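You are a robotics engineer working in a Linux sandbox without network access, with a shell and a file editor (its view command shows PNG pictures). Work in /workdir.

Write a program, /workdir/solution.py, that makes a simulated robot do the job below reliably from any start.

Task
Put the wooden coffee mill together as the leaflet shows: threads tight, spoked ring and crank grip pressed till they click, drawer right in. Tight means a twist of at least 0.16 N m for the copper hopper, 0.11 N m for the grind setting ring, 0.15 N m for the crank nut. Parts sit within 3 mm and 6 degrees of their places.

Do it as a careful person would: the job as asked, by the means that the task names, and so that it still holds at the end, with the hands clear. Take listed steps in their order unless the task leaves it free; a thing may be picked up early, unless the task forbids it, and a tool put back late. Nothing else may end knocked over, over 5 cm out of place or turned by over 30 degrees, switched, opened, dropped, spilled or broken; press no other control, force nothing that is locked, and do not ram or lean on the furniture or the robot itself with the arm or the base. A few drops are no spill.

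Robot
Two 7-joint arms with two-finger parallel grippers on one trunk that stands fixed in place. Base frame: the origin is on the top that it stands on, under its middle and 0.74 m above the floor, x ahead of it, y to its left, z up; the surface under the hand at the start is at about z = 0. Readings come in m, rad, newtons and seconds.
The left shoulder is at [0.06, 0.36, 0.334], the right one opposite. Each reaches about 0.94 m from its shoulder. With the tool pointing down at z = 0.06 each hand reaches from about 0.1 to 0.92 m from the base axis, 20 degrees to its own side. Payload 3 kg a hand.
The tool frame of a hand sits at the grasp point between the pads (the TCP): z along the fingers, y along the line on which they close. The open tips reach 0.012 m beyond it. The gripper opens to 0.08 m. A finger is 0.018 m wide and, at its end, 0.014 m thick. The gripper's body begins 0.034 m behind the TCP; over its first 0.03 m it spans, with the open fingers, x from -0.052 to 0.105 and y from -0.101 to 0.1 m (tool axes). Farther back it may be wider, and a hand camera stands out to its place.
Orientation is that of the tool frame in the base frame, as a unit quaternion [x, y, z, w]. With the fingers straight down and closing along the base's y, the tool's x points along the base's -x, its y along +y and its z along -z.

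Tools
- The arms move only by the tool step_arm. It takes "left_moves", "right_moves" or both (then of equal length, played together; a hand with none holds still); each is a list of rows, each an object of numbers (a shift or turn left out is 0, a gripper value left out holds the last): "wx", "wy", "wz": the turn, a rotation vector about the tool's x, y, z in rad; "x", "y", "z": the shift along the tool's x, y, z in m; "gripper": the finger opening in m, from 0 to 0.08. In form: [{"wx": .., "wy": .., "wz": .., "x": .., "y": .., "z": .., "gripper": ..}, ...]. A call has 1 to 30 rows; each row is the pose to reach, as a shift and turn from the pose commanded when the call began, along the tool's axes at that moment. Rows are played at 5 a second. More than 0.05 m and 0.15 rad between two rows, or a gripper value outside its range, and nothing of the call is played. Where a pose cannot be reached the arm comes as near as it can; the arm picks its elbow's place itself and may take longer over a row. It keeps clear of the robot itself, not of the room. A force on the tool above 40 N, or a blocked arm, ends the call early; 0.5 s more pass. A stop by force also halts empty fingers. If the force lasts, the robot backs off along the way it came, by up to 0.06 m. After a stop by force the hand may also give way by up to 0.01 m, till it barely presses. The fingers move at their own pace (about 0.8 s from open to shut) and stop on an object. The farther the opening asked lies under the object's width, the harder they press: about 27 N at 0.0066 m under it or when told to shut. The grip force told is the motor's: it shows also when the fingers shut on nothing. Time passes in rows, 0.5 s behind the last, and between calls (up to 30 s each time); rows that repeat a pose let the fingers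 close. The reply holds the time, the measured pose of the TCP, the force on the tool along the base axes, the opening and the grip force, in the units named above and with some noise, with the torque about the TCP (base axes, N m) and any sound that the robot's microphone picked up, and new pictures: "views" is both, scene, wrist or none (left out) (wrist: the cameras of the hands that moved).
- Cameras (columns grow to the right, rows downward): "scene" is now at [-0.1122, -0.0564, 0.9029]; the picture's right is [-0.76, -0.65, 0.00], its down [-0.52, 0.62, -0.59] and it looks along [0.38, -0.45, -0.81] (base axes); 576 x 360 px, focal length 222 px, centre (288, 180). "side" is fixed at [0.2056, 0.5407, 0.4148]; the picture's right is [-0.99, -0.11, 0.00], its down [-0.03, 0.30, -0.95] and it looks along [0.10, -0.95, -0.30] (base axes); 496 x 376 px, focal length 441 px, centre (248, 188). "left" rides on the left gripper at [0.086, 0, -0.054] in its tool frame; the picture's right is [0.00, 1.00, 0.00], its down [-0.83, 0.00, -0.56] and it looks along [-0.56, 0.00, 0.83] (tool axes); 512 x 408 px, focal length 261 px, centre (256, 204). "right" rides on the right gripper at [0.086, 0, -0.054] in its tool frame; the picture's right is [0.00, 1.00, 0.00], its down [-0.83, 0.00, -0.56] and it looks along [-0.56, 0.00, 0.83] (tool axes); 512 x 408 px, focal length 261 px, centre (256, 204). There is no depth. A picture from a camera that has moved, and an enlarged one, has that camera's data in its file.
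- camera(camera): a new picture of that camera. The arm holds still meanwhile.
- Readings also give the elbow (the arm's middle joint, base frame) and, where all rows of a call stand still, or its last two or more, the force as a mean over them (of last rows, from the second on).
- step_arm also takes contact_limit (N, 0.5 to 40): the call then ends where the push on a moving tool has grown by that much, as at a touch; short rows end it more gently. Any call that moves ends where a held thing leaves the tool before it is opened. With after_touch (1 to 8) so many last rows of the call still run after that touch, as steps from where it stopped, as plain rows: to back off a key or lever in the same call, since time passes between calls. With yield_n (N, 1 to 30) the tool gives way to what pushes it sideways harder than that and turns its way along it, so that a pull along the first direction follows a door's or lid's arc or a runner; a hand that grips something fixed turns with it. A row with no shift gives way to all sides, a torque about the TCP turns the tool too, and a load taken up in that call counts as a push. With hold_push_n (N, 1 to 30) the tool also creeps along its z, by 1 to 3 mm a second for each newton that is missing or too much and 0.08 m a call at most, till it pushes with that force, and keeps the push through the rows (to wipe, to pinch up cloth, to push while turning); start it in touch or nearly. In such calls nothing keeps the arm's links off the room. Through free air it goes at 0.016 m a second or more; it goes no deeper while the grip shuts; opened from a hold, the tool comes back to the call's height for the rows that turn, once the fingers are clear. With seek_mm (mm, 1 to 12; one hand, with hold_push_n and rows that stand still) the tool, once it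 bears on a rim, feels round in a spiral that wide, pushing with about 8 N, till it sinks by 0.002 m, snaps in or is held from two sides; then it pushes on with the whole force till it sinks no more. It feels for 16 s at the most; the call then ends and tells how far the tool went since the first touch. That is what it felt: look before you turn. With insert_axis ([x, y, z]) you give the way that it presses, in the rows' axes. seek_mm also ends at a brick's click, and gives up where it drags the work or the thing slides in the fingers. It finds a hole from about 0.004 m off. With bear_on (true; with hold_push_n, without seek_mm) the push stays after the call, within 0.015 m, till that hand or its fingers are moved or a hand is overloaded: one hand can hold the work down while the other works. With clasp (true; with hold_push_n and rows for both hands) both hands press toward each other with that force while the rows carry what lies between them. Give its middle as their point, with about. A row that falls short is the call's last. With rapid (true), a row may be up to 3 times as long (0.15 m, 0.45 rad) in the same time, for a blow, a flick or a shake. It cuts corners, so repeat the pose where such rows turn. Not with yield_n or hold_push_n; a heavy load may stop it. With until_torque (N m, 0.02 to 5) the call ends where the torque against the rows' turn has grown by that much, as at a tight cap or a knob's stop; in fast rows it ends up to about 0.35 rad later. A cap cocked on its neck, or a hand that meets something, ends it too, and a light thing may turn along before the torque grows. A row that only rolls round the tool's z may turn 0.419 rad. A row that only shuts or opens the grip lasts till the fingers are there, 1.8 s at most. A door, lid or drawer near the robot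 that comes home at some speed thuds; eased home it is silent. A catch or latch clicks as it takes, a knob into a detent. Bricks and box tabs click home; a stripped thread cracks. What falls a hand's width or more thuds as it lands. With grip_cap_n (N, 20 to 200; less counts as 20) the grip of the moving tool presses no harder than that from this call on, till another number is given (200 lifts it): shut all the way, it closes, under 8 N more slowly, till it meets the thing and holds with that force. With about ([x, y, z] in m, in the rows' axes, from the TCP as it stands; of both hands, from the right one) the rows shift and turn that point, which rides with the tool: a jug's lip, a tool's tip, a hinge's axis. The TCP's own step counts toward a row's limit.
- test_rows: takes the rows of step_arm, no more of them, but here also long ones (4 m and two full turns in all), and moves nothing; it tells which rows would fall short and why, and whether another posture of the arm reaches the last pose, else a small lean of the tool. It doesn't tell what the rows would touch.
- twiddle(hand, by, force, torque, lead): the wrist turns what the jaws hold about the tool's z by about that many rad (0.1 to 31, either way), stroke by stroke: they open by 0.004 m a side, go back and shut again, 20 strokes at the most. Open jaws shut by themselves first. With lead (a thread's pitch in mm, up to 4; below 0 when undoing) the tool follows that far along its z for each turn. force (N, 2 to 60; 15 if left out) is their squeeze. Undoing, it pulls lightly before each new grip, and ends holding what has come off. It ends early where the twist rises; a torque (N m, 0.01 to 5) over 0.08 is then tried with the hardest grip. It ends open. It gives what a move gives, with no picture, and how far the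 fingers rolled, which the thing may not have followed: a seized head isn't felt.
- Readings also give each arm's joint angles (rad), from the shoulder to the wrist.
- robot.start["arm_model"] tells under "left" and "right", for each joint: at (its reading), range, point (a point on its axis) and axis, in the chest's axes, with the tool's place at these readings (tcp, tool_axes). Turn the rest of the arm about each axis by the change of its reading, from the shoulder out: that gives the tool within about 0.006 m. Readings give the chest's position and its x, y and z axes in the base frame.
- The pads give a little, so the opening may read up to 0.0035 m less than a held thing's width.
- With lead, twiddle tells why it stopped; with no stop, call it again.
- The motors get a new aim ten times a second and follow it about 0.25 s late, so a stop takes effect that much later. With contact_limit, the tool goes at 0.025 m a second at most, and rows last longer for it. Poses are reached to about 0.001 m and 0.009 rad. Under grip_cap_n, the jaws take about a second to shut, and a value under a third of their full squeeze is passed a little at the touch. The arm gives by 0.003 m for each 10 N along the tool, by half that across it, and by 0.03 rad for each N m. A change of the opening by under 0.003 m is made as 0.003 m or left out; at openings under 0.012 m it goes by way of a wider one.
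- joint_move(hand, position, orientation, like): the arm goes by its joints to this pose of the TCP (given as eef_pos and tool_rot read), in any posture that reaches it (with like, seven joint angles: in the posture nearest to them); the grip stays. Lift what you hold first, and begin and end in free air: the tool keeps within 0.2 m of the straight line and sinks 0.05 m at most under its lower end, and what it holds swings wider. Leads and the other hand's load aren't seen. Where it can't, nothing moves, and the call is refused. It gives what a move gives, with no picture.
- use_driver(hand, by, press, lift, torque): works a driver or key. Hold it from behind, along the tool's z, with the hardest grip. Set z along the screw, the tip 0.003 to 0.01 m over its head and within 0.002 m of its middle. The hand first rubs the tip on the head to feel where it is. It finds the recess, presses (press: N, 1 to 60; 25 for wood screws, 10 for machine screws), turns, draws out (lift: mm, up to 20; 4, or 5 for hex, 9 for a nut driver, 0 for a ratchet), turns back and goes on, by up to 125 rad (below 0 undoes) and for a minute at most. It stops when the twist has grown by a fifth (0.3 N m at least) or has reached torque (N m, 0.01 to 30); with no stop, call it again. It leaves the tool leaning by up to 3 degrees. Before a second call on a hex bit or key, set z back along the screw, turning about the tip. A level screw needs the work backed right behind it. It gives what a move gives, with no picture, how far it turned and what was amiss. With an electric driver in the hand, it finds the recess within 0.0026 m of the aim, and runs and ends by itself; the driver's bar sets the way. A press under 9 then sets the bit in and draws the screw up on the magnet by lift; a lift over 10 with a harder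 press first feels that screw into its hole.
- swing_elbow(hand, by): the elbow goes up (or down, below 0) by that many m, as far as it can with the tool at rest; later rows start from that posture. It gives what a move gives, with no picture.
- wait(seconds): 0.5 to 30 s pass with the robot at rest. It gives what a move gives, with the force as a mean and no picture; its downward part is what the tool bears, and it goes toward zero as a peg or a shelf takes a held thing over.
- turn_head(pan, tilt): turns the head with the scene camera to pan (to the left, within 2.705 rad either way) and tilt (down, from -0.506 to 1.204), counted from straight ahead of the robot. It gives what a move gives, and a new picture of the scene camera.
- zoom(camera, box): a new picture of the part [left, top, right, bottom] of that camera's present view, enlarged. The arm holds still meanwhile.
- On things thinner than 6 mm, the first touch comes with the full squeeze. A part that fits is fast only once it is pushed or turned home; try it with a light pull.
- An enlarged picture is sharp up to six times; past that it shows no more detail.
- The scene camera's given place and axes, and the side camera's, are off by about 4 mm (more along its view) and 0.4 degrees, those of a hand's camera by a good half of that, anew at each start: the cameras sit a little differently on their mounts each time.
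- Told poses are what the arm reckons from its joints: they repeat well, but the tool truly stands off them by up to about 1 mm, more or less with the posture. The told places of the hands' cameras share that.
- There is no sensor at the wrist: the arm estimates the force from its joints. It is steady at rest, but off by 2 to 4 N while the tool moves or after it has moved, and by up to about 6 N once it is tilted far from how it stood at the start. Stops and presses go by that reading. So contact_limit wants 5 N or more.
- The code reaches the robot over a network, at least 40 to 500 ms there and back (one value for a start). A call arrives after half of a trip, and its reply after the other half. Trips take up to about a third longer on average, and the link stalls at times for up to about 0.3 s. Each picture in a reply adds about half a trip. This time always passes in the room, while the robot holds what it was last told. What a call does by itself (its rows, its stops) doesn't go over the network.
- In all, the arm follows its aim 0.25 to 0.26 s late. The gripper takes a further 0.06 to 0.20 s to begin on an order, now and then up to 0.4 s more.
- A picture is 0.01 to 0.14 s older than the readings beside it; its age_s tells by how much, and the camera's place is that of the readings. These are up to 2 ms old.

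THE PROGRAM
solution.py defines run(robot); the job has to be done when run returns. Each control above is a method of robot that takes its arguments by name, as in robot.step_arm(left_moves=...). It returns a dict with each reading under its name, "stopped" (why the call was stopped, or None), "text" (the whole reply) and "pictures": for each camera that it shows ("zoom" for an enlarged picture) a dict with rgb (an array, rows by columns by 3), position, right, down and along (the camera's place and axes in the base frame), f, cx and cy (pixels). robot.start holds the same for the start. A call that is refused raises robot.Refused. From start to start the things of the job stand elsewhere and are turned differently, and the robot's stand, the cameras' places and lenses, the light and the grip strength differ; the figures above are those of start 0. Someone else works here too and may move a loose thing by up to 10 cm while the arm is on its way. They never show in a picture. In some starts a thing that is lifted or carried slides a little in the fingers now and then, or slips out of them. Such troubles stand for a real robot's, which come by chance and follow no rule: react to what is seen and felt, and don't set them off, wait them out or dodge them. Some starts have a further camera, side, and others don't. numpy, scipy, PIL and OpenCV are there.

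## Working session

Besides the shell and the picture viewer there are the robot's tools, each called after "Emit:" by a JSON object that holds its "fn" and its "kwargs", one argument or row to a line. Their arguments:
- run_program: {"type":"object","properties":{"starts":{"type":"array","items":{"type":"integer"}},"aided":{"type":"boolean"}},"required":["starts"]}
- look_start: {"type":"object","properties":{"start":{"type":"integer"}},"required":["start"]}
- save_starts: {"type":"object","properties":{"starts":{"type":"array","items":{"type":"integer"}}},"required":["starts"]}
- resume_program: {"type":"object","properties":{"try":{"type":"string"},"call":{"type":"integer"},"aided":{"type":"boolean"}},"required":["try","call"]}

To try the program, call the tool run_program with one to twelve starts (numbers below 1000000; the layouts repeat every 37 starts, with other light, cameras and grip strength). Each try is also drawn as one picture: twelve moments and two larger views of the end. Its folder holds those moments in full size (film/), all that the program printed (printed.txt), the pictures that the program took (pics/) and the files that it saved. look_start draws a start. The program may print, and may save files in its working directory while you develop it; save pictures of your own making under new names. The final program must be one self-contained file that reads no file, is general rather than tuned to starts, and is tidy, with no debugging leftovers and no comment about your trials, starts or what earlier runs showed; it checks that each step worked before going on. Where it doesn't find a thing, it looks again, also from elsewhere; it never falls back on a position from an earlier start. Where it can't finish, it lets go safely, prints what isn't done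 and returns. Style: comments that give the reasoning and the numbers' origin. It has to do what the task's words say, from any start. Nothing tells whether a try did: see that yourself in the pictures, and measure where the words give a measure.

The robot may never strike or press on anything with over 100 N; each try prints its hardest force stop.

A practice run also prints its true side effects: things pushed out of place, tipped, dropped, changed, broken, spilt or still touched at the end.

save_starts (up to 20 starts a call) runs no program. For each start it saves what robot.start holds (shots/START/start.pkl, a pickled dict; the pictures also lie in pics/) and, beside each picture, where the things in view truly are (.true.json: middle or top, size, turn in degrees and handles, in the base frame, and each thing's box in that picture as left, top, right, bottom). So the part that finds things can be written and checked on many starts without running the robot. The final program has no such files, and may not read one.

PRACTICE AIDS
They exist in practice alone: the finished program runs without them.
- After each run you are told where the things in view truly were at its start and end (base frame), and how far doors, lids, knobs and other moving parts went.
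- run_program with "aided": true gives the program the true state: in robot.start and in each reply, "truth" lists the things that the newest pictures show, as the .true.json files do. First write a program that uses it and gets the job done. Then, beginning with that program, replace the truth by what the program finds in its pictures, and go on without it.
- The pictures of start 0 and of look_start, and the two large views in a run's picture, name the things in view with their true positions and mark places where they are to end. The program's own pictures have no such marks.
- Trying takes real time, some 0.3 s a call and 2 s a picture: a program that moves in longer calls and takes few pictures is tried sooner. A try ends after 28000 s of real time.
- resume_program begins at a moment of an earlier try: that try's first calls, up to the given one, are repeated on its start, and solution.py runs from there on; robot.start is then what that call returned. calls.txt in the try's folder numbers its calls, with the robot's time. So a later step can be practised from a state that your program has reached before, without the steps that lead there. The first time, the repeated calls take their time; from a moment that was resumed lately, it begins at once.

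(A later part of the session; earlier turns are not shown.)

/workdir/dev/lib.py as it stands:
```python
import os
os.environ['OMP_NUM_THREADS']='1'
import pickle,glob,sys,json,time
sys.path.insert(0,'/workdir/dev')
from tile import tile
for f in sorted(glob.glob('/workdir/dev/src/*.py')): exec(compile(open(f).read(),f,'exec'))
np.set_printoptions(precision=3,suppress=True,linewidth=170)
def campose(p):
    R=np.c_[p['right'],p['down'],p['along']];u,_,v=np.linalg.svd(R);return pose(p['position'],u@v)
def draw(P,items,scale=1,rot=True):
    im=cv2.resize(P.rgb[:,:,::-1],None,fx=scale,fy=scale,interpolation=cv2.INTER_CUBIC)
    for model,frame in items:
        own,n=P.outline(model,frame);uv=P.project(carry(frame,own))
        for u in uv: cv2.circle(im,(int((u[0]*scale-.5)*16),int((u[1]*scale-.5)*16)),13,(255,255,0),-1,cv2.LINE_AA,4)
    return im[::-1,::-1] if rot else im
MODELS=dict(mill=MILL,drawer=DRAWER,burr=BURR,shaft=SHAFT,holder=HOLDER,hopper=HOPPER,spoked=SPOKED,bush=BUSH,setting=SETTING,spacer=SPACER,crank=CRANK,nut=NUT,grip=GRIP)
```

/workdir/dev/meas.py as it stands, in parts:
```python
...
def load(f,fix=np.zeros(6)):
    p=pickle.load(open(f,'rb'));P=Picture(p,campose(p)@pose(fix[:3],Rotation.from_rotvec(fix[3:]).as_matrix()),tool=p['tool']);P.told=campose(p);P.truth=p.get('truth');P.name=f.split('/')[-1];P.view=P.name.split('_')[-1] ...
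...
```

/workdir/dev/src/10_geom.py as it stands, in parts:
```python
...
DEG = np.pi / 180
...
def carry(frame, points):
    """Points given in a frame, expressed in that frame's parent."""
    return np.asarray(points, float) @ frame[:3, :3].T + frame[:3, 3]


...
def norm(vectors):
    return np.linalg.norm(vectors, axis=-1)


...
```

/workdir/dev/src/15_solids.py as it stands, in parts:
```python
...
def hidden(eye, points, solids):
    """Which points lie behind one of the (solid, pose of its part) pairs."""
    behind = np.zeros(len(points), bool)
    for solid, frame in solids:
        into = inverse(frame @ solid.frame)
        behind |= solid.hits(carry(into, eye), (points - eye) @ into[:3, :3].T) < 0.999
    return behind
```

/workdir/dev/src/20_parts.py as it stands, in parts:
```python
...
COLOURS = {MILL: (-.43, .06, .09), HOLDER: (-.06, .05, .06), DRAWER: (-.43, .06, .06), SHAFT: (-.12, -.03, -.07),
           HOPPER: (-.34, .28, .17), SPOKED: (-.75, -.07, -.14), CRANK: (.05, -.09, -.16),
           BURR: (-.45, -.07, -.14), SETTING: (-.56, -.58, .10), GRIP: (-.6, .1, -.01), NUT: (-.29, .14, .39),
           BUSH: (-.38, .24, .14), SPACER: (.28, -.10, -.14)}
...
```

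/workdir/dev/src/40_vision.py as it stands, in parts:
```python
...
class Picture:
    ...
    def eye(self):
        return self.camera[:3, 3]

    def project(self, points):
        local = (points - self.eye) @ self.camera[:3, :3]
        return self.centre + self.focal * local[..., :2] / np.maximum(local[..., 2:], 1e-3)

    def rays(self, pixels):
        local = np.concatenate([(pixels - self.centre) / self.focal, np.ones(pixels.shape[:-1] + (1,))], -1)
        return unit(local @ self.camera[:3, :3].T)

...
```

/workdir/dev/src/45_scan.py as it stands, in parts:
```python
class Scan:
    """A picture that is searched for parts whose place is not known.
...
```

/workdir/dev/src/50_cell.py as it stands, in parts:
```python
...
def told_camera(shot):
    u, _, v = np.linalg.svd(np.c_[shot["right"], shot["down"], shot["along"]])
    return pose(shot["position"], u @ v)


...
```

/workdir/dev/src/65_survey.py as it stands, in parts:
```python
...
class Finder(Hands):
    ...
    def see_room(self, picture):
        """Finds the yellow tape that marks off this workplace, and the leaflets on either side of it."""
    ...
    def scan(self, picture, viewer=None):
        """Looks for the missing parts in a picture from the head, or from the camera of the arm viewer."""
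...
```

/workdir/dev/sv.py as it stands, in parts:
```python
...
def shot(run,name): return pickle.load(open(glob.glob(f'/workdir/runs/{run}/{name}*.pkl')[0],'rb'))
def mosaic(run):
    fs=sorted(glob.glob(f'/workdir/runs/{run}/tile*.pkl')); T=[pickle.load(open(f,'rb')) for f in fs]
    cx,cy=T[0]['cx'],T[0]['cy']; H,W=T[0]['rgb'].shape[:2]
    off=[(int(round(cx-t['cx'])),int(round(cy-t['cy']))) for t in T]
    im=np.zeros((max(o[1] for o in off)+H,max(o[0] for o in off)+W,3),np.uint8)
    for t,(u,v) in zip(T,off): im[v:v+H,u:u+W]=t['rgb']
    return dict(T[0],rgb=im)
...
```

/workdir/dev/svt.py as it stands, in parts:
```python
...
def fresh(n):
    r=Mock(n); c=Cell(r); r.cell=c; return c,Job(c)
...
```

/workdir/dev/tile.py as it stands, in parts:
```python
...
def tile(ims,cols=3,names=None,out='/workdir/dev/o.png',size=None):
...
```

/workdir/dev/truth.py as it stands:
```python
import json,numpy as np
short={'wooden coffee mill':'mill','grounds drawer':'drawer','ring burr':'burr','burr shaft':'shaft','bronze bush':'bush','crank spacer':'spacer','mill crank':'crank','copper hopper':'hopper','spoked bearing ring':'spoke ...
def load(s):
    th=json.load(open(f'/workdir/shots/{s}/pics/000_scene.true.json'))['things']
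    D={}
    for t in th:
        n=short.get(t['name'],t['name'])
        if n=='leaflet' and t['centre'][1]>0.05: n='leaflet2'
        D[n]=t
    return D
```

```bash
cd /workdir; cat dev/src/50_cell.py dev/src/60_handling.py; cat dev/svt.py; cat dev/col.py
```

```text
# --------------------------------------------------------------------------------------
# The cell: the robot, its hand cameras, and what is known of the room.
# --------------------------------------------------------------------------------------
# What a finger hides, with y counted from its pad's face: the pad and the knuckle.
FINGER_SCREENS = [Brick((-9, 9), (-0.3, 15), (-6.2, 11.2)), Brick((-11, 11), (7, 28), (-40, -6))]
# Four sharp edges of the black pad on the open finger at +y and at -y, measured in enlarged pictures.
PAD_EDGES = np.array([[(8.4, 49.25, -3), (8.4, 49.25, 8.5)], [(8.4, 43, 9.86), (8.4, 48, 9.86)],
                      [(6, 47.85, -5.6), (-7, 47.85, -5.6)], [(-8.3, 42, -5.6), (-8.3, 47, -5.6)]])
PADS = [Model("pad", [Wire(PAD_EDGES * (1, side, 1))], round_=False) for side in (1, -1)]
# A hand camera is off by a good half of 4 mm (more along its view) and 0.4 degrees.
CAMERA_SPREAD = [2.5 * MM, 2.5 * MM, 5 * MM] + [0.25 * DEG] * 3
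ARM_ERROR = 0.5 * MM        # the tool stands off its told place by up to 1 mm
GOOD_FIT = 0.55             # share of an outline that has to lie on edges; right fits give 0.7 up


def told_camera(shot):
    u, _, v = np.linalg.svd(np.c_[shot["right"], shot["down"], shot["along"]])
    return pose(shot["position"], u @ v)


class Cell:
    def __init__(self, robot):
        self.robot, self.reply = robot, robot.start
        self.arms = self.left, self.right = Arm(self, "left"), Arm(self, "right")
        self.things = {model: Thing(model) for model in (
            MILL, HOLDER, DRAWER, BURR, SHAFT, HOPPER, SPOKED, BUSH, SETTING, SPACER, CRANK, NUT, GRIP)}
        self.mill = self.things[MILL]
        self.fitted = {self.mill: np.eye(4)}      # what is on the mill, with its pose there
        self.lens = {arm: robot.start["pictures"][arm.side] for arm in self.arms}
        self.mount = {arm: inverse(arm.tool) @ told_camera(self.lens[arm]) for arm in self.arms}
        self.mount_error = {arm: np.eye(4) for arm in self.arms}
        self.head_error = np.zeros(3)
        self.fixtures = []
        self.tape = self.wall = self.front = None     # y of the tape and the side wall, x of the front wall
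        self.sounds = []

    def call(self, name, **arguments):
        reply = getattr(self.robot, name)(**arguments)
        if "left_eef_pos" in reply:
            self.reply = reply
        self.sounds += re.findall(r"heard: (.*)", reply["text"])
        return reply

    @property
    def floor(self):
        """The height that a travelling hand keeps: over the hopper, wherever that is, or over a shaft not yet found."""
        shaft = self.things[SHAFT]
        return 0.135 if shaft.frame is None and shaft.hint is None else 0.06

    def standing(self, without=()):
        """The things whose place is known and which are in no hand."""
        return [thing for thing in self.things.values() if thing.frame is not None
                and thing not in without and all(thing is not arm.load for arm in self.arms)]

    def loose(self):
        """The parts that may be put elsewhere; the shaft stands only in its holder."""
        return [thing for thing in self.standing(self.fitted)
                if thing.model is not HOLDER and (thing.model is not SHAFT or thing.lies)]

    def blocks(self):
        return Blocks([box_block(np.eye(4), (-1, 2), (-2, 2), (-1, 0))] + self.fixtures
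                      + [block for thing in self.standing() for block in thing.blocks])

    def gaps(self, balls, things):
        """Room between balls (x, y, z, radius) and each of these things, and the fixtures (None)."""
        owned = [(None, block) for block in self.fixtures] + [(t, block) for t in things for block in t.blocks]
        apart = (Blocks([block for _, block in owned]).distances(balls[:, :3]) - balls[:, 3:]).min(0)
        gaps = {}
        for (owner, _), gap in zip(owned, apart):
            gaps[owner] = min(gap, gaps.get(owner, np.inf))
        return gaps

    def set_mill(self, frame):
        for thing, on_mill in self.fitted.items():
            thing.frame = frame @ on_mill

    def assembly(self):
        return joined("mill", [(thing.model, on_mill) for thing, on_mill in self.fitted.items()])

    # ---- hand cameras ----
    def look(self, arm, point, size):
        """An enlarged picture from a hand camera that spans size round a point."""
        error = self.mount_error[arm]
        whole = Picture(self.lens[arm], arm.tool @ self.mount[arm] @ error)
        half = whole.size / 2 * np.clip(size / whole.pixel_size(point) / whole.size[1], 1 / 6, 1)
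        middle = np.clip(whole.project(point), half, whole.size - half)
        box = np.r_[middle - half, middle + half].round().astype(int).tolist()
        shot = self.call("zoom", camera=arm.side, box=box)["pictures"]["zoom"]
        tool = told_camera(shot) @ inverse(self.mount[arm])
        fingers = [(solid, tool @ upright(0, 0, 0, side) @ pose((0, arm.width / 2, 0)))
                   for solid in FINGER_SCREENS for side in (0, np.pi)]
        return Picture(shot, told_camera(shot) @ error, fingers, tool)

    def screen(self, picture, subjects, arm):
        """Lets the other things hide what lies behind them in a picture."""
        others = [(thing.model, thing.frame) for thing in self.standing(subjects)]
        if arm.load is not None and arm.load not in subjects:
            others.append((arm.load.model, picture.tool @ arm.in_hand))
        picture.screens = picture.fingers + [
            (solid, frame) for model, frame in others for solid in model.solids
            if picture.shows(picture.project(carry(frame, model.skin))).any()]

    def calibrate(self, arm):
        """Finds how the camera truly sits on the hand, from the pads of the open fingers.

        That makes it exact where it counts: at the fingers and just beyond them."""
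        arm.fingers(OPEN)
        sightings, seen = [], []
        for pad in PADS:
            picture = self.look(arm, carry(arm.tool, pad.middle), 0.042)
            picture.screens = []
            sightings.append((picture, pad))
            seen.append(best_shift(picture, pad, picture.tool, picture.camera[:3, :2].T, 10 * MM, 0.5 * MM)[0])

        def place(numbers):
            back = inverse(nudged(np.eye(4), np.eye(4), numbers))
            return [picture.camera @ back @ inverse(picture.camera) @ picture.tool for picture, _ in sightings]

        def misses(scaled):
            pixels = [picture.project(carry(frame, pad.skin[::9])) - picture.project(carry(found, pad.skin[::9]))
                      for (picture, pad), frame, found in zip(sightings, place(scaled * CAMERA_SPREAD), seen)]
            return np.r_[np.vstack(pixels).ravel() / 3, scaled]

        # The first guess comes from the two pads singly, the last from all their edges together.
        guess = least_squares(misses, np.zeros(6)).x * CAMERA_SPREAD
        numbers, share = adjust(sightings, place, CAMERA_SPREAD, (1.5 * MM, 0.8 * MM, 0.4 * MM), guess)
        if share < GOOD_FIT:
            raise Trouble(f"the {arm.side} camera does not show the fingers as it should")
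        self.mount_error[arm] = self.mount_error[arm] @ nudged(np.eye(4), np.eye(4), numbers)
        return share

    def search(self, picture, model, frame, reach, yaw_reach):
        """Finds a part that stands up to reach off on the table, and is turned by up to yaw_reach."""
        middle = carry(frame, model.middle)
        step = np.clip(reach / 12, 0.8 * MM, 2.5 * MM)
        turns = int(yaw_reach * model.size / 2 / (1.5 * step))
        yaws = np.arange(-turns, turns + 1) * yaw_reach / max(turns, 1)
        frame = best_turn(picture, model, frame, middle, yaws, reach, step)[0]
        return fit(picture, model, frame, pose(carry(frame, model.middle)),
                   [3 * MM, 3 * MM, ARM_ERROR, 0, 0, min(yaw_reach, 0.1)], max(1.5 * step, 1.5 * MM))


# --------------------------------------------------------------------------------------
# Taking parts and setting them down.
# --------------------------------------------------------------------------------------
TOUCH = 7.0                 # N; the force reading is off by up to 4 N on the move


class Hands(Planner):
    # ---- moving ----
    def go(self, way):
        """Brings an arm to the beginning of a way, with the other arm parked."""
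        way.arm.other.park()
        way.arm.travel(way.posture)

    def feel(self, arm, goal, slow=0.0, limit=TOUCH):
        """Goes straight to a pose, ending at a touch; gives how far it stayed short.

        A stop comes a quarter of a second late, so the last stretch is done in short rows.
        The force reading can stop the hand in free air, so a stop counts only if the next
        try gets no farther."""
        short = np.inf
        for _ in range(5):
            far, start, tools = norm((goal - arm.command)[:3, 3]), arm.command, []
            if far > slow + 2 * MM and short == np.inf:
                start = pose(goal[:3, 3] + (start - goal)[:3, 3] * slow / far, goal[:3, :3])
                tools = between(arm.command, start, 0.01, 0.05)
            tools += between(start, goal, 0.8 * MM, 0.05)
            stopped = any(arm.play(tools[k:k + MAX_ROWS], contact_limit=limit)["stopped"]
                          for k in range(0, len(tools), MAX_ROWS))
            before, short = short, norm((goal - arm.tool)[:3, 3])
            if not stopped or before - short < 0.7 * MM:
                break
        return short

    # ---- looking ----
    def face(self, point, distance, arms, headings=YAWS):
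        """Takes a hand camera to where it looks down at a point along one of the headings.

        Gives the arm, or None if none gets there."""
        options = []
        for arm in arms:
            ahead = carry(self.cell.mount[arm], (0, 0, distance))
            ways = [[pose(point, hand_rot(heading, pitch * DEG)) @ pose(-ahead)]
                    for heading in headings for pitch in (0, 15)]
            options.append(self.best_way(arm, ways, OPEN))
        way = cheapest(options)
        if way:
            self.go(way)
            return way.arm

    def locate(self, thing, arm, reach=0.015):
        """Places a part anew from where the hand is."""
        cell = self.cell
        picture = cell.look(arm, thing.middle, thing.model.size + 2 * reach)
        cell.screen(picture, [thing], arm)
        turns = 40 * DEG if thing.lies else 0 if thing.model.round else 12 * DEG
        frame, share = cell.search(picture, thing.model, thing.frame, reach, turns)
        if share < GOOD_FIT:
            thing.lose(thing.middle)
            raise Trouble(f"the {thing} is not where it was")
        frame[2, 3] = thing.frame[2, 3]
        thing.frame = frame

    def see_load(self, arm):
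        """Looks how the part truly sits in the fingers; it may have slid on the pads or swung between them."""
        cell, model = self.cell, arm.load.model
        picture = cell.look(arm, carry(arm.tool @ arm.in_hand, model.middle), model.size + 0.016)
        tool = picture.tool
        frame = tool @ arm.in_hand
        askew = 3 * DEG if model is GRIP else 0.7 * DEG       # flat pads do not set a ball straight
        spread = np.array([0.6 * MM, 0.3 * MM, 0.8 * MM, askew, 2 * DEG, askew])
        seen, share = fit(picture, model, frame, tool, spread, 1.5 * MM)
        expected, needed = len(picture.outline(model, frame)[0]), share + 0.08
        # One picture says little about the distance, so only what weight can do is tried: a slide
        # straight down or up, and a swing between the pads. It has to fit clearly better.
        tries = [best_shift(picture, model, swung(frame, tool[:3, 3], swing * tool[:3, 1]), [UP], 8 * MM, 0.5 * MM)
                 for swing in np.arange(-24, 25, 3) * DEG]
        for start, _ in sorted(tries, key=lambda found: -found[1])[:3]:
            other, other_share = fit(picture, model, start, tool, 1.5 * spread, 1.2 * MM)
            other_share *= min(len(picture.outline(model, other)[0]) / max(expected, 1), 1)
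            if other_share > needed:
                seen, share, needed = other, other_share, other_share
        if share < GOOD_FIT:
            raise Trouble(f"the {arm.load} does not sit in the fingers as it was taken")
        arm.in_hand = inverse(tool) @ seen

    def see_mill(self, arm):
        """Places the mill anew as this arm's camera sees it; the two arms differ by up to 3 mm."""
        cell, model = self.cell, self.cell.assembly()
        frame = upright(*cell.mill.frame[:2, 3], 0, yaw_of(cell.mill.frame))
        picture = cell.look(arm, carry(frame, model.middle), 0.19)
        cell.screen(picture, cell.fitted, arm)
        frame, share = cell.search(picture, model, frame, 0.02, 6 * DEG)
        if share < GOOD_FIT:
            raise Trouble("the mill is not where it was")
        cell.set_mill(frame)
        return picture

    def inspect(self, arms, headings=YAWS):
        """Looks at the mill from where a camera has all of it in view; gives the arm and the picture."""
        top = max(thing.frame[2, 3] + thing.model.height for thing in self.cell.fitted)
        arm = self.face(carry(self.cell.mill.frame, (0, 0, top - 0.03)), 0.21, arms, headings)
        if arm is None:
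            raise Trouble("no camera gets a view of the mill")
        if arm.width < 0.05:
            arm.fingers(OPEN)
        return arm, self.see_mill(arm)

    # ---- taking and leaving ----
    def close_on(self, thing, arm, hold, tool):
        """Comes down to a part from above and shuts the fingers on it."""
        arm.line(shifted(tool, 0.045 * UP))
        if self.feel(arm, tool) > 2 * MM:
            raise Trouble(f"the hand met something on its way to the {thing}")
        arm.fingers(0)
        if not -4 * MM < arm.width - hold.width < 2 * MM:
            raise Trouble(f"the fingers did not close on the {thing}")
        arm.load, arm.in_hand, arm.hold = thing, inverse(arm.tool) @ thing.frame, hold
        # The fingers push the part to their middle.
        arm.in_hand[1, 3] = inverse(hold.tool)[1, 3]

    def take(self, thing, grasp):
        self.go(grasp)
        grasp.arm.fingers(grasp.hold.opening)
        self.locate(thing, grasp.arm)
        self.close_on(thing, grasp.arm, grasp.hold, thing.frame @ inverse(grasp.in_hand))

    def bring(self, arm, work):
        """Lifts the load and carries it to the beginning of the best way that does the work."""
        arm.rise(LIFT, 0.015)
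        way = self.best_way(arm, work(inverse(arm.in_hand)), arm.hold.opening, arm.load, arm.in_hand)
        if way is None:
            raise Trouble(f"no way to bring the {arm.load}")
        self.go(way)
        return way

    def let_go(self, arm):
        arm.load.frame, arm.load = arm.tool @ arm.in_hand, None
        arm.fingers(arm.hold.opening)

    def set_down(self, way):
        """Lowers the load along a way till it rests on the table, and leaves it there."""
        arm, thing = way.arm, way.arm.load
        spot = way.tools[-1] @ arm.in_hand
        self.see_load(arm)
        tool = spot @ inverse(arm.in_hand)
        arm.line(shifted(tool, 0.025 * UP))
        self.feel(arm, shifted(tool, -1 * MM * UP), 0.008)
        self.let_go(arm)
        thing.frame = spot
        arm.rise(LIFT)
        self.locate(thing, arm)

    def move(self, thing, keep_clear, suits=lambda frame: True, depth=2):
        """Puts a part elsewhere on the table; tells whether there was a way."""
        grasp = self.plan_move(thing, keep_clear, suits, depth > 0)
        if grasp and grasp.in_way:
            return (self.move(grasp.in_way[0], keep_clear + [grasp.room, grasp.use.room], depth=depth - 1)
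                    and self.move(thing, keep_clear, suits, depth))
        if grasp:
            self.take(thing, grasp)
            self.set_down(self.bring(grasp.arm, grasp.work))
        return grasp is not None

    def prepare(self, thing, options, work, arms):
        """Moves parts about till a hand can take this one and do its work; gives that grasp."""
        for _ in range(10):
            grasp, uses = self.plan(thing, options, work, arms)
            if not uses:
                break

            def suits(frame):
                pairs = [(use.arm, use.hold) for use in uses[:2]]
                if tilt_of(frame) > 0.5:
                    # Laid down again, it has to point so that a leaning hand can stand it up.
                    pairs = [(arm, hold) for arm in self.cell.arms for hold in HOLDS[thing.model]
                             if grasp is None and 30 * DEG < hold.lean < 56 * DEG]
                trials = (self.best_grasp(arm, thing, frame, hold, False) for arm, hold in pairs)
                return any(trial and trial.cost - trial.hold.cost < 3.5 for trial in trials)

            # Where no good hold for the work is to be had as the part stands, it is set down anew.
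            if grasp is None or grasp.use.cost > uses[0].cost + STAGING_COST:
                if thing in self.cell.loose() and self.move(thing, [uses[0].room], suits):
                    continue
            if grasp is None:
                break
            in_way = grasp.in_way + grasp.use.in_way
            if not in_way:
                return grasp
            if not self.move(in_way[0], [grasp.room, grasp.use.room]):
                break
        raise Trouble(f"no hand can take the {thing} to its place")
# offline test of the survey on the saved survey pictures
import off
from off import *
from sv import shot,mosaic
off.fit=off._fit
def true_poses(n):
    return pickle.load(open(f'/workdir/runs/033_start{n}/truth.pkl','rb'))
def report(c,T,tag):
    out=[];E=[]
    for name,t in T.items():
        m=SHORT.get(name)
        if m is None or m=='leaflet': continue
        th=c.things[m]
        if th.frame is None: out.append('MISSING %s %s'%(m.name,np.round(t['centre'][:2],2))); continue
        e=(th.middle-t['centre'])[:2]*1e3; E.append((m,e,th,t))
    med=np.median([e for _,e,_,_ in E],0) if E else 0
    for m,e,th,t in E:
        dy=wrap(yaw_of(th.frame)-t['yaw']*DEG,np.pi/2 if m is MILL else 2*np.pi)/DEG if not m.round else 0
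        if norm(e-med)>4.5 or abs(dy)>4 or abs(tilt_of(th.frame)/DEG-t['tilt'])>6: out.append('OFF %s %s yaw %.0f tilt %.0f/%d'%(m.name,(e-med).round(1),dy,tilt_of(th.frame)/DEG,t['tilt']))
    print(tag,'shift',np.round(med,1),out)
_find=Scan.find; MER=[]
def find(s,m,*a):
    t=time.time(); f,mer=_find(s,m,*a); MER.append('%s %.2f'%(m.name.split()[-1][:5],mer)+(' %.0fs'%(time.time()-t) if time.time()-t>2 else '')); return f,mer
Scan.find=find
def fresh(n):
    r=Mock(n); c=Cell(r); r.cell=c; return c,Job(c)
def surveyed(n,show=True):
    c,j=fresh(n); run=f'033_start{n}'; T=true_poses(n)
    w=shot(run,'whole'); c.reply=dict(c.reply,**w['reply']); j.see_room(Picture(w,told_camera(w)))
    s=mosaic(run); P=Picture(s,told_camera(s)); t0=time.time(); MER.clear(); sc=j.scan(P)
    if show: print(n,'%.0fs'%(time.time()-t0),' '.join(MER)); report(c,T,'   ')
    return c,j,P,sc,T
if __name__=='__main__':
    ims=[]
    for n in map(int,sys.argv[1:]):
        c,j,P,sc,T=surveyed(n)
        im=draw(P,[(t.model,t.frame) for t in c.standing()],1,False).copy(); im[sc.bare==0]//=2
        for b in sc.blobs(): im[b[:,1],b[:,0]]=(0,0,255)
        ims.append(cv2.resize(im,(900,600),interpolation=cv2.INTER_AREA))
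        for f in []:
            s=pickle.load(open(f,'rb')); c.reply=dict(c.reply,**s['reply']); a=getattr(c,'left' if 'left' in f else 'right')
            keep={t:t.frame for t in c.things.values()}; 
            if c.mill.frame is not None:
                H=Picture(s,told_camera(s)); c.mill.frame=true_frame(MILL,T['wooden coffee mill'])
                for Q in (H,):
                    sc_=[]
                    for q in range(4):
                        fr=c.search(Q,MILL,c.mill.frame,.012,.05)[0] if q==0 else fr
                        frame=fr@upright(0,0,0,q*np.pi/2); own,nn=Q.outline(POSTS,frame); fac=unit(carry(inverse(frame),Q.eye)-POSTS.middle)[1]
                        if len(own)>=20 and fac<-.25: sc_.append('q%d %.2f(%.2f)'%(q,Q.agreement(Q.project(carry(frame,own)),nn,1.5).mean(),fac))
                    print('     posts',os.path.basename(f),sc_)
            for t,fr in keep.items(): t.frame=fr
    tile(ims[:4],2,out='/workdir/dev/o.png')
from svt import *
from lib import fit as FIT
data={}; poses={}
def lab(rgb):
    L=np.log(cv2.GaussianBlur(rgb.astype(np.float32),(0,0),1.0)+4); return np.dstack([L.mean(2),L[...,0]-L[...,1],L[...,1]-L[...,2]])
for n in (0,1,16,20,22,23,24,26,36):
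    run=f'033_start{n}'; T=true_poses(n); TT={SHORT.get(k):t for k,t in T.items() if SHORT.get(k) not in(None,'leaflet')}
    c,j=fresh(n); w=shot(run,'whole'); c.reply=dict(c.reply,**w['reply']); j.see_room(Picture(w,told_camera(w)))
    names=['mosaic']+sorted(glob.glob(f'/workdir/runs/{run}/hand*.pkl'))
    Scan.find=lambda *a:(None,0)
    for name in names:
        s=mosaic(run) if name=='mosaic' else pickle.load(open(name,'rb'))
        viewer=None
        if name!='mosaic': c.reply=dict(c.reply,**s['reply']); viewer=c.left if 'left' in name else c.right
        for t in c.things.values(): t.frame=None
        P=Picture(s,told_camera(s)); sc=j.scan(P,viewer)
        if sc.bare.mean()<.05: continue
        C=lab(s['rgb']); C-=np.median(C[sc.bare>0][::7],0); fr={}; shift=np.zeros(3)
        for m in COLOURS:
            if m not in TT: continue
            t=TT[m]; f=true_frame(m,t); f[2,3]=f[2,3] if m is SHAFT else 0; f=shifted(f,shift); sh=0
            if t['tilt']>30:
                o=[]
                for sg in(90,-90):
                    g=shifted(upright(*t['centre'][:2],0,(t['yaw']+sg)*DEG)@m.resting(m.on_side),shift); g=shifted(g,np.r_[np.array(t['centre'][:2])+shift[:2]-carry(g,m.middle)[:2],0])
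                    g,_=best_turn(P,m,g,carry(g,m.middle),np.arange(-10,11,5)*DEG,.004,.0008); o.append(FIT(P,m,g,pose(carry(g,m.middle)),[2*MM,2*MM,0,0,0,.1]))
                f,sh=max(o,key=lambda a:a[1])
            else:
                g,_=best_shift(P,m,f,np.eye(3)[:2],.012 if not fr or m is MILL else .005,.001); g,sh=FIT(P,m,g,pose(carry(g,m.middle)),[3*MM,3*MM,0,0,0,0 if m.round else .03])
                if sh>.7:
                    if m is MILL: shift=(g-f)[:3,3]
                    f=g
            fr[m]=(f,sh)
        poses[n,os.path.basename(name)]={m.name:v for m,v in fr.items()}
        for m,(f,sh) in fr.items():
            sc.cover([(f@b,h,r) for b,h,r in m.bulk])
            if sh<.72: continue
            for k,so in enumerate(m.solids):
                pts=carry(f@so.frame,so.skin()); u=P.project(pts); ok=P.shows(u)&~hidden(P.eye,pts+unit(P.eye-pts)*.0003,[(s2,f2) for m2,(f2,_) in fr.items() for s2 in m2.solids])
                if ok.sum()>3: data.setdefault((m.name,k),[]).append(P.at(C,u[ok]))
        g=np.stack(np.meshgrid(np.arange(0,.7,.004),np.arange(c.wall,c.tape+.1,.004),[0]),-1).reshape(-1,3); u=P.project(g); ok=P.shows(u)&(P.at(sc.bare,u)>0); d=abs(g[:,1]-c.tape)
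        data.setdefault(('table',0),[]).append(P.at(C,u[ok&(d>.025)])[::5]); 
        if name=='mosaic': data.setdefault(('tape',0),[]).append(P.at(C,u[ok&(d<.004)]))
pickle.dump((data,poses),open('/tmp/col.pkl','wb'))
```

```bash
cd /workdir/dev; ls /tmp/col.pkl; cat off.py | head -70; cat sv.py; cat build.sh; cat hooks.py
```

```text
/tmp/col.pkl
# offline harness: a Cell from a start's truth with a kinematic stand-in for the robot
from lib import *
exec(compile(open('/workdir/dev/hooks.py').read(),'hooks','exec'))
LINES={0:-.033,2:-.033,11:-.033,29:-.033,5:-.133,13:-.133,6:.117,9:.117,10:.117,23:.117,35:.117,12:.067,17:.067,18:.067,20:.067,32:.067,33:.067}
class Mock:
    class Refused(Exception): pass
    def __init__(s,n):
        s.start=pickle.load(open(f'/workdir/shots/{n}/start.pkl','rb'))
        s.start['truth']=[t for cam in('left','right','side','scene') if os.path.exists(f'/workdir/shots/{n}/pics/000_{cam}.true.json') for t in json.load(open(f'/workdir/shots/{n}/pics/000_{cam}.true.json'))['things']]
        s.state={k:v for k,v in s.start.items() if k.startswith(('left_','right_'))}; s.state.update(stopped=None,text='',pictures={}); s.calls=0; s.worst=1
    def arm(s,side): return getattr(s.cell,side)
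    def put(s,side,q):
        t=s.arm(side).tool_at(q); s.state.update({side+'_joint angles':list(q),side+'_eef_pos':list(t[:3,3]),side+'_tool_rot':list(Rotation.from_matrix(t[:3,:3]).as_quat())})
    def joint_move(s,hand,position,orientation,like): s.put(hand,np.array(like)); return dict(s.state)
    def step_arm(s,**kw):
        for side in('left','right'):
            rows=kw.get(side+'_moves')
            if not rows: continue
            a=s.arm(side); assert len(rows)<=30
            tools=[a.command@pose([r.get(k,0) for k in 'xyz'],Rotation.from_rotvec([r.get('w'+k,0) for k in 'xyz']).as_matrix()) for r in rows]
            fine=[t for p,q in zip([a.command]+tools,tools) for t in between(p,q,.012,.06)]
            way,good=a.follow(a.joints,fine)
            gap=a.link_gap(way[:,0],s.cell.blocks(),a.other.joints).min()
            if not good[0] or gap<.004: say('!!! MOCK bad line',side,good[0],'gap %.3f'%gap,tools[-1][:3,3],traceback.extract_stack(limit=7)[0].name,traceback.extract_stack(limit=6)[0].name,traceback.extract_stack(limit=5)[0].name)
            s.put(side,way[-1,0])
            for r in rows:
                if 'gripper' in r: s.state[side+'_width']=r['gripper'] if r['gripper']>0 else getattr(a,'mock_width',0)
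        return dict(s.state)
def cell_of(n):
    DEV.truth.clear(); DEV.__dict__.pop('filter',None); r=Mock(n); c=Cell(r); r.cell=c; from_truth(c,LINES.get(n%37,.167)); return c
from lib import *
import truth as TR
def shot(run,name): return pickle.load(open(glob.glob(f'/workdir/runs/{run}/{name}*.pkl')[0],'rb'))
def mosaic(run):
    fs=sorted(glob.glob(f'/workdir/runs/{run}/tile*.pkl')); T=[pickle.load(open(f,'rb')) for f in fs]
    cx,cy=T[0]['cx'],T[0]['cy']; H,W=T[0]['rgb'].shape[:2]
    off=[(int(round(cx-t['cx'])),int(round(cy-t['cy']))) for t in T]
    im=np.zeros((max(o[1] for o in off)+H,max(o[0] for o in off)+W,3),np.uint8)
    for t,(u,v) in zip(T,off): im[v:v+H,u:u+W]=t['rgb']
    return dict(T[0],rgb=im)
if __name__=='__main__':
    s=mosaic('033_start0'); print(s['rgb'].shape,s['f'],s['position']); cv2.imwrite('/workdir/dev/o.png',s['rgb'][:,:,::-1])
    tile([shot(f'033_start{n}',k)['rgb'][:,:,::-1] for n in (0,26,13) for k in('first','whole') if (n,k)!=(13,'whole')],2,out='/workdir/dev/o2.png')
#!/bin/sh
# build.sh            -> final program;  build.sh FILE... -> development build with hooks and the given files
cd /workdir
if [ $# -eq 0 ]; then cat dev/src/*.py > solution.py; else cat dev/src/*.py dev/hooks.py "$@" > solution.py; fi
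python3 -m py_compile solution.py && rm -rf __pycache__


# ======================= development hooks (not part of the final program) =======================
import pickle,time,traceback,os
np.set_printoptions(precision=2,suppress=True,linewidth=170)
SHORT={'wooden coffee mill':MILL,'grounds drawer':DRAWER,'ring burr':BURR,'burr shaft':SHAFT,'bronze bush':BUSH,'crank spacer':SPACER,'mill crank':CRANK,'copper hopper':HOPPER,'spoked bearing ring':SPOKED,'grind setting ring':SETTING,'crank nut':NUT,'crank grip':GRIP,'shaft holder':HOLDER,'leaflet':'leaflet'}
DEV=SimpleNamespace(n=0,pic=0,truth={},verbose=True,t0=time.time())
def true_frame(m,t):
    f=upright(*t['centre'],t['yaw']*DEG)
    return f@pose(-m.middle*np.array([not m.round,not m.round,1]))
def note_truth(r):
    for t in r.get('truth') or []:
        if t['name']=='mesh filter': DEV.filter=t['centre']
        m=SHORT.get(t['name'])
        if m is None or (m=='leaflet' and t['centre'][1]>0.05): continue
        DEV.truth[m]=t
def say(*a): print(f'[{DEV.n}]',*a,flush=True)
def extra_text(r):
    keep=[l for l in r['text'].split('\n') if l and not l.startswith(('stops so far','left joints allow','right joints allow','t:','left_','right_','chest','head pan','truth','picture','Picture'))]
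    return ' / '.join(keep).replace('the force on the tool changed by as much as was asked; the commanded pose now lies on the row\'s line, as far along as the tool got','touch')[:420]
_call=Cell.call
def call(self,name,**kw):
    try: r=_call(self,name,**kw)
    except self.robot.Refused as e:
        raise
    DEV.n+=1; note_truth(r)
    side=kw.get('hand') or('left' if 'left_moves' in kw else 'right')
    opts={k:v for k,v in kw.items() if not k.endswith('_moves') and k not in('hand','position','orientation','like')}
    if name in('zoom','camera'): return r
    x=extra_text(r)
    if x or r['stopped'] or(DEV.verbose and opts):
        say(name,side[0],opts,np.array(r[side+'_eef_pos'])*1e3,'F',r[side+'_wrist_force'],'T',r[side+'_wrist_torque'],'w %.1f'%(r[side+'_width']*1e3),'|',x)
    return r
Cell.call=call
def overlay(P,items,tag):
    im=P.rgb[:,:,::-1].copy()
    for model,frame in items:
        own,n=P.outline(model,frame)
        for u in P.project(carry(frame,own)): cv2.circle(im,(int((u[0]-.5)*16),int((u[1]-.5)*16)),12,(255,255,0),-1,cv2.LINE_AA,4)
    im=np.ascontiguousarray(im[::-1,::-1] if P.tool is not None else im); cv2.putText(im,tag,(4,400),0,.5,(0,255,255),1,cv2.LINE_AA)
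    DEV.pic+=1; cv2.imwrite(f'fit{DEV.pic:03d}_c{DEV.n}.jpg',im)
    pickle.dump(dict(rgb=P.rgb,f=P.focal,cx=P.centre[0],cy=P.centre[1],camera=P.camera,tool=P.tool,items=[(m.name,f) for m,f in items],fingers=[f for _,f in P.fingers]),open(f'fit{DEV.pic:03d}.pkl','wb'))
_fit=fit
def fit(P,model,frame,*a,**k):
    f,share=_fit(P,model,frame,*a,**k)
    if getattr(DEV,'quiet',0): DEV.last=P; DEV.shares.append(round(share,2)); return f,share
    overlay(P,[(model,f)],f'{model.name} {share:.2f}')
    say(f'  fit{DEV.pic:03d}',model.name,'at',f[:3,3]*1e3,'yaw %.1f tilt %.1f share %.2f'%(yaw_of(f)/DEG,tilt_of(f)/DEG,share))
    return f,share
_cal=Cell.calibrate
def calibrate(self,arm):
    s=_cal(self,arm); e=self.mount_error[arm]; say('calibrated',arm.side,e[:3,3]*1e3,rotvec_of(e[:3,:3])*1e3,'share %.2f'%s)
Cell.calibrate=calibrate
_see=Hands.see_load
def see_load(self,arm,*a,**k):
    b=arm.in_hand; DEV.quiet=1; DEV.shares=[]
    try: _see(self,arm,*a,**k)
    finally:
        DEV.quiet=0; d=arm.in_hand@inverse(b)
        if DEV.shares: overlay(DEV.last,[(arm.load.model,DEV.last.tool@arm.in_hand)],str(DEV.shares))
        say(f'  fit{DEV.pic:03d} in hand moved',(arm.in_hand-b)[:3,3]*1e3,rotvec_of(d[:3,:3])/DEG,DEV.shares)
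Hands.see_load=see_load
_plan=Planner.plan
def describe(g): return g and '%s cost %.1f+%.1f w%.0f pitch %.0f in way %s'%(g.arm.side,g.cost,g.use.cost,g.hold.width*1e3,np.arcsin(g.hold.tool[2,0])/DEG,[str(t) for t in g.in_way+g.use.in_way])
def plan(self,thing,*a,**k):
    t=time.time();p=_plan(self,thing,*a,**k)
    say('plan',thing,describe(p[0]),'uses',[(u.arm.side[0],round(float(u.cost),1)) for u in p[1][:3]],'%.1fs'%(time.time()-t)); return p
Planner.plan=plan
_pm=Planner.plan_move
def plan_move(self,thing,*a,**k):
    t=time.time();p=_pm(self,thing,*a,**k)
    say('  move',thing,describe(p),thing.frame[:2,3],'->',p and p.use.tools[-1][:2,3],'%.1fs'%(time.time()-t)); return p
Planner.plan_move=plan_move
def from_truth(cell,line):
    note_truth(cell.robot.start); fx,fy=getattr(DEV,'filter',(.44,line+.083))[:2]; I=pose((fx-.44,0,0)); L=fy-.083; cell.wall=L-.71; cell.tape=L
    for m,t in DEV.truth.items():
        if m!='leaflet':
            cell.things[m].frame=true_frame(m,t)
            if m is not SHAFT: cell.things[m].frame[2,3]=0
            if t['tilt']>30 and m.round: cell.things[m].frame=upright(*t['centre'][:2],0,(t['yaw']+33)*DEG)@m.resting(turn(1,t['tilt']*DEG))
    b=[box_block(I,(-1,1.5),(-2,L-.71),(-1,2)),box_block(I,(.73,2),(-2,2),(-1,2)),box_block(I,(.25,.5),(L+.025,L+.9),(0,.075)),box_block(I,(.15,.8),(L+.18,L+.9),(0,.075)),box_block(I,(.4,.8),(L+.2,L+.9),(0,.16)),round_block(np.eye(4),.055,(0,.2)),box_block(np.eye(4),(-.2,.02),(-.05,.05),(0,1))]
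    for y in(-.36,.36): b+=[round_block(pose((.06,y,0)),.075,(0,.27)),box_block(pose((.06,y,0)),(-.16,.05),(-.095,.095),(0,.1))]
    t=DEV.truth['leaflet']
    for f in(upright(.184+fx,L+.268,0,-np.pi/2),upright(*t['centre'][:2],0,t['yaw']*DEG)):
        b.append(box_block(f@pose((0,-.0965,0),turn(0,-.52)),(-.21,.21),(0,.2),(-.02,.31)))
    cell.fixtures=b
def tr(*ms):
    for m in ms: t=DEV.truth.get(m); say('  truth',m.name,t and(t['centre'],t['yaw'],t['tilt'],t['foot_top_z']))
def save_state(cell,name):
    pickle.dump(dict(frames={m.name:t.frame for m,t in cell.things.items()},fitted={t.model.name:f for t,f in cell.fitted.items()},err={a.side:e for a,e in cell.mount_error.items()},fix=cell.fixtures,wall=cell.wall,
        mount={a.side:m for a,m in cell.mount.items()},start=dict(cell.robot.start,truth=None,pictures={k:dict(p,rgb=p['rgb'].shape) for k,p in cell.robot.start['pictures'].items()}),n=DEV.n,load={a.side:(a.load and a.load.model.name,a.in_hand,a.hold and (a.hold.tool,a.hold.width)) for a in cell.arms}),open(name+'.state','wb')); say('saved',name)
class Resumed:
    def __init__(s,robot,start): s.r=robot; s.start=dict(start,**{k:v for k,v in robot.start.items() if k not in('pictures','arm_model')})
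    def __getattr__(s,n): return getattr(s.r,n)
def restore(robot):
    import base64,zlib
    st,start=pickle.loads(zlib.decompress(base64.b64decode(STATE)))
    for p in start['pictures'].values(): p['rgb']=np.zeros(p['rgb'],np.uint8)
    c=Cell(Resumed(robot,start)); by={m.name:t for m,t in c.things.items()}
    for n,f in st['frames'].items(): by[n].frame=f
    c.fitted={by[n]:f for n,f in st['fitted'].items()}; c.fixtures=st['fix']; c.wall=st['wall']; c.tape=c.wall+.71; DEV.n=st['n']
    for k,v in st.get('more',{}).items(): setattr(c,k,v)
    for a in c.arms:
        c.mount[a]=st['mount'][a.side]
        if a.side in st['err']: c.mount_error[a]=st['err'][a.side]
        n,a.in_hand,h=st['load'][a.side]
        if n: a.load=by[n]; a.hold=Hold(*h)
    note_truth(robot.start)
    return c
def show(a,tag=''):
    r=a.cell.reply;s=a.side;say(tag,a.tool[:3,3]*1e3,'yaw %.1f'%(yaw_of(a.tool)/DEG),'F',r[s+'_wrist_force'],'T',r[s+'_wrist_torque'],'w %.1f'%(a.width*1e3))
```

```bash
cd /workdir/dev; cat > pics.py <<'E'
# all saved survey pictures with fitted true poses: yields (n, name, cell, job, Picture, viewer, poses)
from svt import *
BY={m.name:m for m in COLOURS}
POSES=pickle.load(open('/tmp/col.pkl','rb'))[1] if not os.path.exists('/workdir/dev/poses.pkl') else pickle.load(open('/workdir/dev/poses.pkl','rb'))
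def pictures(ns,only=None):
    for n in ns:
        run=f'033_start{n}'; c,j=fresh(n); w=shot(run,'whole'); c.reply=dict(c.reply,**w['reply']); j.see_room(Picture(w,told_camera(w)))
        for (k,name),fr in POSES.items():
            if k!=n or (only and not name.startswith(only)): continue
            s=mosaic(run) if name=='mosaic' else pickle.load(open(f'/workdir/runs/{run}/{name}','rb')); viewer=None
            if name!='mosaic': c.reply=dict(c.reply,**s['reply']); viewer=c.left if 'left' in name else c.right
            for t in c.things.values(): t.frame=None; t.hint=None
            yield n,name,c,j,Picture(s,told_camera(s)),viewer,{BY[m]:v for m,v in fr.items()}
E
python3 - <<'E'
import pickle
d,p=pickle.load(open('/tmp/col.pkl','rb')); pickle.dump(p,open('/workdir/dev/poses.pkl','wb')); print(list(p))
E
cat > col2.py <<'E'
from pics import *
from scipy.cluster.vq import kmeans2
Scan.find=lambda *a:(None,0)
D={}
for n,name,c,j,P,viewer,fr in pictures((0,1,16,20,22,23,24,26,36)):
    sc=j.scan(P,viewer); L=np.log(cv2.GaussianBlur(P.rgb.astype(np.float32),(0,0),1.0)+4); C=np.dstack([L.mean(2),L[...,0]-L[...,1],L[...,1]-L[...,2]])
    C-=np.median(C[sc.bare>0][::7],0); allm=np.zeros(P.rgb.shape[:2],np.uint8); M={}
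    for m,(f,sh) in fr.items():
        u=P.project(carry(f,m.skin)); lo=np.clip(u.min(0)-3,0,P.size).astype(int); hi=np.clip(u.max(0)+3,0,P.size).astype(int)
        if (hi-lo).min()<4 or (carry(f,m.middle)-P.eye)@P.camera[:3,2]<.05: continue
        g=np.stack(np.meshgrid(np.arange(lo[0],hi[0]),np.arange(lo[1],hi[1])),-1)
        ins=hidden(P.eye,P.eye+3*P.rays(g.reshape(-1,2)+.5),[(s,f) for s in m.solids]).reshape(g.shape[:2])
        k=np.zeros_like(allm); k[lo[1]:hi[1],lo[0]:hi[0]]=ins; M[m]=k; allm+=k
    for m,k in M.items():
        if fr[m][1]<.72: continue
        e=cv2.erode(k,np.ones((3,3)))>0; e&=(allm==1)&~P.blind
        x=C[e]
        if len(x)>30: D.setdefault(m.name,[]).append((n,name,x[np.random.randint(len(x),size=300)]))
    e=(sc.bare>0)&(cv2.dilate(allm,np.ones((9,9)))==0); g=np.argwhere(e)[::37]; r=P.rays(g[:,::-1]+.5); y=P.eye[1]-r[:,1]*P.eye[2]/r[:,2]
    x=C[g[:,0],g[:,1]]; D.setdefault('table',[]).append((n,name,x[abs(y-c.tape)>.03])); D.setdefault('tape',[]).append((n,name,x[abs(y-c.tape)<.004]))
pickle.dump(D,open('/tmp/col2.pkl','wb'))
for k,v in D.items():
    x=np.vstack([a[2] for a in v]).astype(float); W=np.array([.25,1,1]); cen,lab=kmeans2(x*W,3,seed=1,minit='++')
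    print(k,len(v),'med',np.median(x,0),'sd',x.std(0),' | '.join('%s %d%%'%(cen[i]/W,100*(lab==i).mean()) for i in range(3)))
E
time python3 col2.py
```

```text
[(0, 'mosaic'), (0, 'hand0right.pkl'), (0, 'hand1right.pkl'), (0, 'hand2left.pkl'), (1, 'mosaic'), (1, 'hand1right.pkl'), (1, 'hand2left.pkl'), (16, 'mosaic'), (16, 'hand1right.pkl'), (16, 'hand2left.pkl'), (20, 'mosaic'), (20, 'hand1right.pkl'), (20, 'hand2left.pkl'), (22, 'mosaic'), (22, 'hand1right.pkl'), (22, 'hand2left.pkl'), (23, 'mosaic'), (23, 'hand1right.pkl'), (23, 'hand2left.pkl'), (24, 'mosaic'), (24, 'hand1right.pkl'), (24, 'hand2left.pkl'), (26, 'mosaic'), (26, 'hand1right.pkl'), (26, 'hand2left.pkl'), (36, 'mosaic'), (36, 'hand1right.pkl'), (36, 'hand2left.pkl')]
mill body 28 med [-0.77 -0.1  -0.23] sd [0.4  0.15 0.27] [-0.7  -0.12 -0.25] 56% | [-0.83  0.21  0.35] 26% | [-1.34  0.   -0.09] 17%
shaft holder 26 med [-0.12  0.1   0.11] sd [0.31 0.04 0.07] [-0.14  0.1   0.12] 58% | [-0.67  0.15  0.2 ] 18% | [0.19 0.04 0.02] 22%
burr shaft 20 med [-0.35 -0.01 -0.06] sd [0.31 0.06 0.1 ] [ 0.24 -0.13 -0.24] 19% | [-0.23 -0.04 -0.12] 31% | [-0.44  0.03  0.  ] 49%
copper hopper 23 med [-0.77  0.5   0.63] sd [0.52 0.26 0.29] [-0.48  0.35  0.31] 34% | [-0.84  0.52  0.68] 43% | [-1.62  0.95  0.96] 22%
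spoked ring 18 med [-1.1  -0.04 -0.14] sd [0.43 0.06 0.15] [-0.98 -0.07 -0.18] 63% | [-1.61  0.03  0.03] 34% | [-1.58  0.03  0.51] 1%
crank 24 med [ 0.02 -0.09 -0.21] sd [0.34 0.06 0.1 ] [ 0.41 -0.16 -0.29] 39% | [-0.15 -0.07 -0.18] 42% | [-0.22 -0.01 -0.04] 18%
ring burr 22 med [-0.72 -0.04 -0.12] sd [0.4  0.06 0.12] [-0.91  0.01  0.01] 46% | [-0.72 -0.07 -0.17] 29% | [-0.07 -0.14 -0.27] 24%
grind setting ring 24 med [-0.49 -0.92  0.12] sd [0.43 0.27 0.15] [-0.54 -1.02  0.15] 60% | [-0.99 -0.58  0.31] 19% | [-0.16 -0.52 -0.02] 20%
crank grip 20 med [-0.9   0.22  0.06] sd [0.35 0.1  0.14] [-0.83  0.21 -0.  ] 37% | [-1.01  0.25  0.15] 46% | [-0.29  0.04 -0.14] 16%
crank nut 19 med [-0.5   0.19  0.63] sd [0.38 0.11 0.3 ] [-0.35  0.15  0.53] 41% | [-0.67  0.23  0.84] 42% | [ 0.29 -0.06  0.09] 15%
bronze bush 22 med [-0.75  0.42  0.39] sd [0.59 0.18 0.2 ] [0.27 0.09 0.08] 13% | [-1.22  0.58  0.6 ] 32% | [-0.7   0.4   0.35] 54%
crank spacer 22 med [ 0.26 -0.1  -0.18] sd [0.37 0.05 0.06] [ 0.42 -0.13 -0.2 ] 53% | [ 0.04 -0.08 -0.15] 27% | [-0.45 -0.01 -0.05] 19%
table 28 med [ 0.03  0.   -0.  ] sd [0.21 0.03 0.04] [ 0.13 -0.01 -0.03] 48% | [-0.06  0.01  0.02] 33% | [-0.36  0.04  0.06] 18%
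tape 28 med [-0.01 -0.02  0.64] sd [0.08 0.02 0.09] [-0.03 -0.02  0.64] 91% | [ 0.14 -0.04  0.16] 2% | [ 0.08 -0.05  0.49] 5%
drawer 21 med [-0.71  0.15  0.16] sd [0.49 0.09 0.15] [-0.87  0.17  0.19] 40% | [-1.42  0.28  0.4 ] 20% | [-0.33  0.1   0.08] 38%
real	1m7.543s
user	0m47.181s
sys	0m20.197s
```

```bash
cd /workdir/dev; cat > tint.py <<'E'
from pics import *
D=pickle.load(open('/tmp/col2.pkl','rb'))
for n,name,x in D['table'][::2]:
    A=np.c_[x[:,0],np.ones(len(x))]; k=np.linalg.lstsq(A,x[:,1:],rcond=None)[0]; r=x[:,1:]+x[:,:1]*(.1,.17)
    print(n,name,k[0].round(2),r.std(0).round(3),np.percentile(norm(r),[50,90,99]).round(3))
ims=[]
for n in (0,20,24,36):
    s=mosaic(f'033_start{n}'); L=np.log(cv2.GaussianBlur(s['rgb'].astype(np.float32),(0,0),1.5)+4); C=np.dstack([L.mean(2),L[...,0]-L[...,1],L[...,1]-L[...,2]])
    h,w=C.shape[:2]; C-=np.median(C[h//4:-h//4,w//4:-w//4].reshape(-1,3),0); t=C[...,1:]+C[...,:1]*np.float32((.1,.17))
    hsv=np.dstack([(np.arctan2(t[...,1],t[...,0])/DEG%360)/2,np.full((h,w),255),np.clip(norm(t)/.15,0,1)*255]).astype(np.uint8)
    ims.append(cv2.resize(cv2.cvtColor(hsv,cv2.COLOR_HSV2BGR),(900,600),interpolation=cv2.INTER_AREA))
tile(ims,2,out='/workdir/dev/o.png')
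E
python3 tint.py
```

```text
0 mosaic [-0.12 -0.19] [0.01 0.02] [0.02 0.04 0.07]
0 hand1right.pkl [-0.08 -0.1 ] [0.02 0.04] [0.04 0.07 0.09]
1 mosaic [-0.1  -0.17] [0.01 0.02] [0.01 0.03 0.06]
1 hand2left.pkl [-0.09 -0.12] [0.01 0.02] [0.02 0.04 0.07]
16 hand1right.pkl [-0.11 -0.16] [0.01 0.03] [0.03 0.05 0.08]
20 mosaic [-0.11 -0.19] [0.01 0.03] [0.02 0.04 0.17]
20 hand2left.pkl [-0.09 -0.09] [0.01 0.03] [0.02 0.04 0.07]
22 hand1right.pkl [-0.12 -0.18] [0.01 0.03] [0.03 0.05 0.08]
23 mosaic [-0.11 -0.17] [0.01 0.02] [0.01 0.03 0.06]
23 hand2left.pkl [-0.09 -0.09] [0.01 0.03] [0.02 0.04 0.07]
24 hand1right.pkl [-0.09 -0.14] [0.01 0.03] [0.03 0.06 0.09]
26 mosaic [-0.1  -0.14] [0.01 0.02] [0.02 0.03 0.08]
26 hand2left.pkl [-0.1  -0.11] [0.01 0.02] [0.02 0.04 0.06]
36 hand1right.pkl [-0.12 -0.14] [0.03 0.03] [0.02 0.06 0.14]
```

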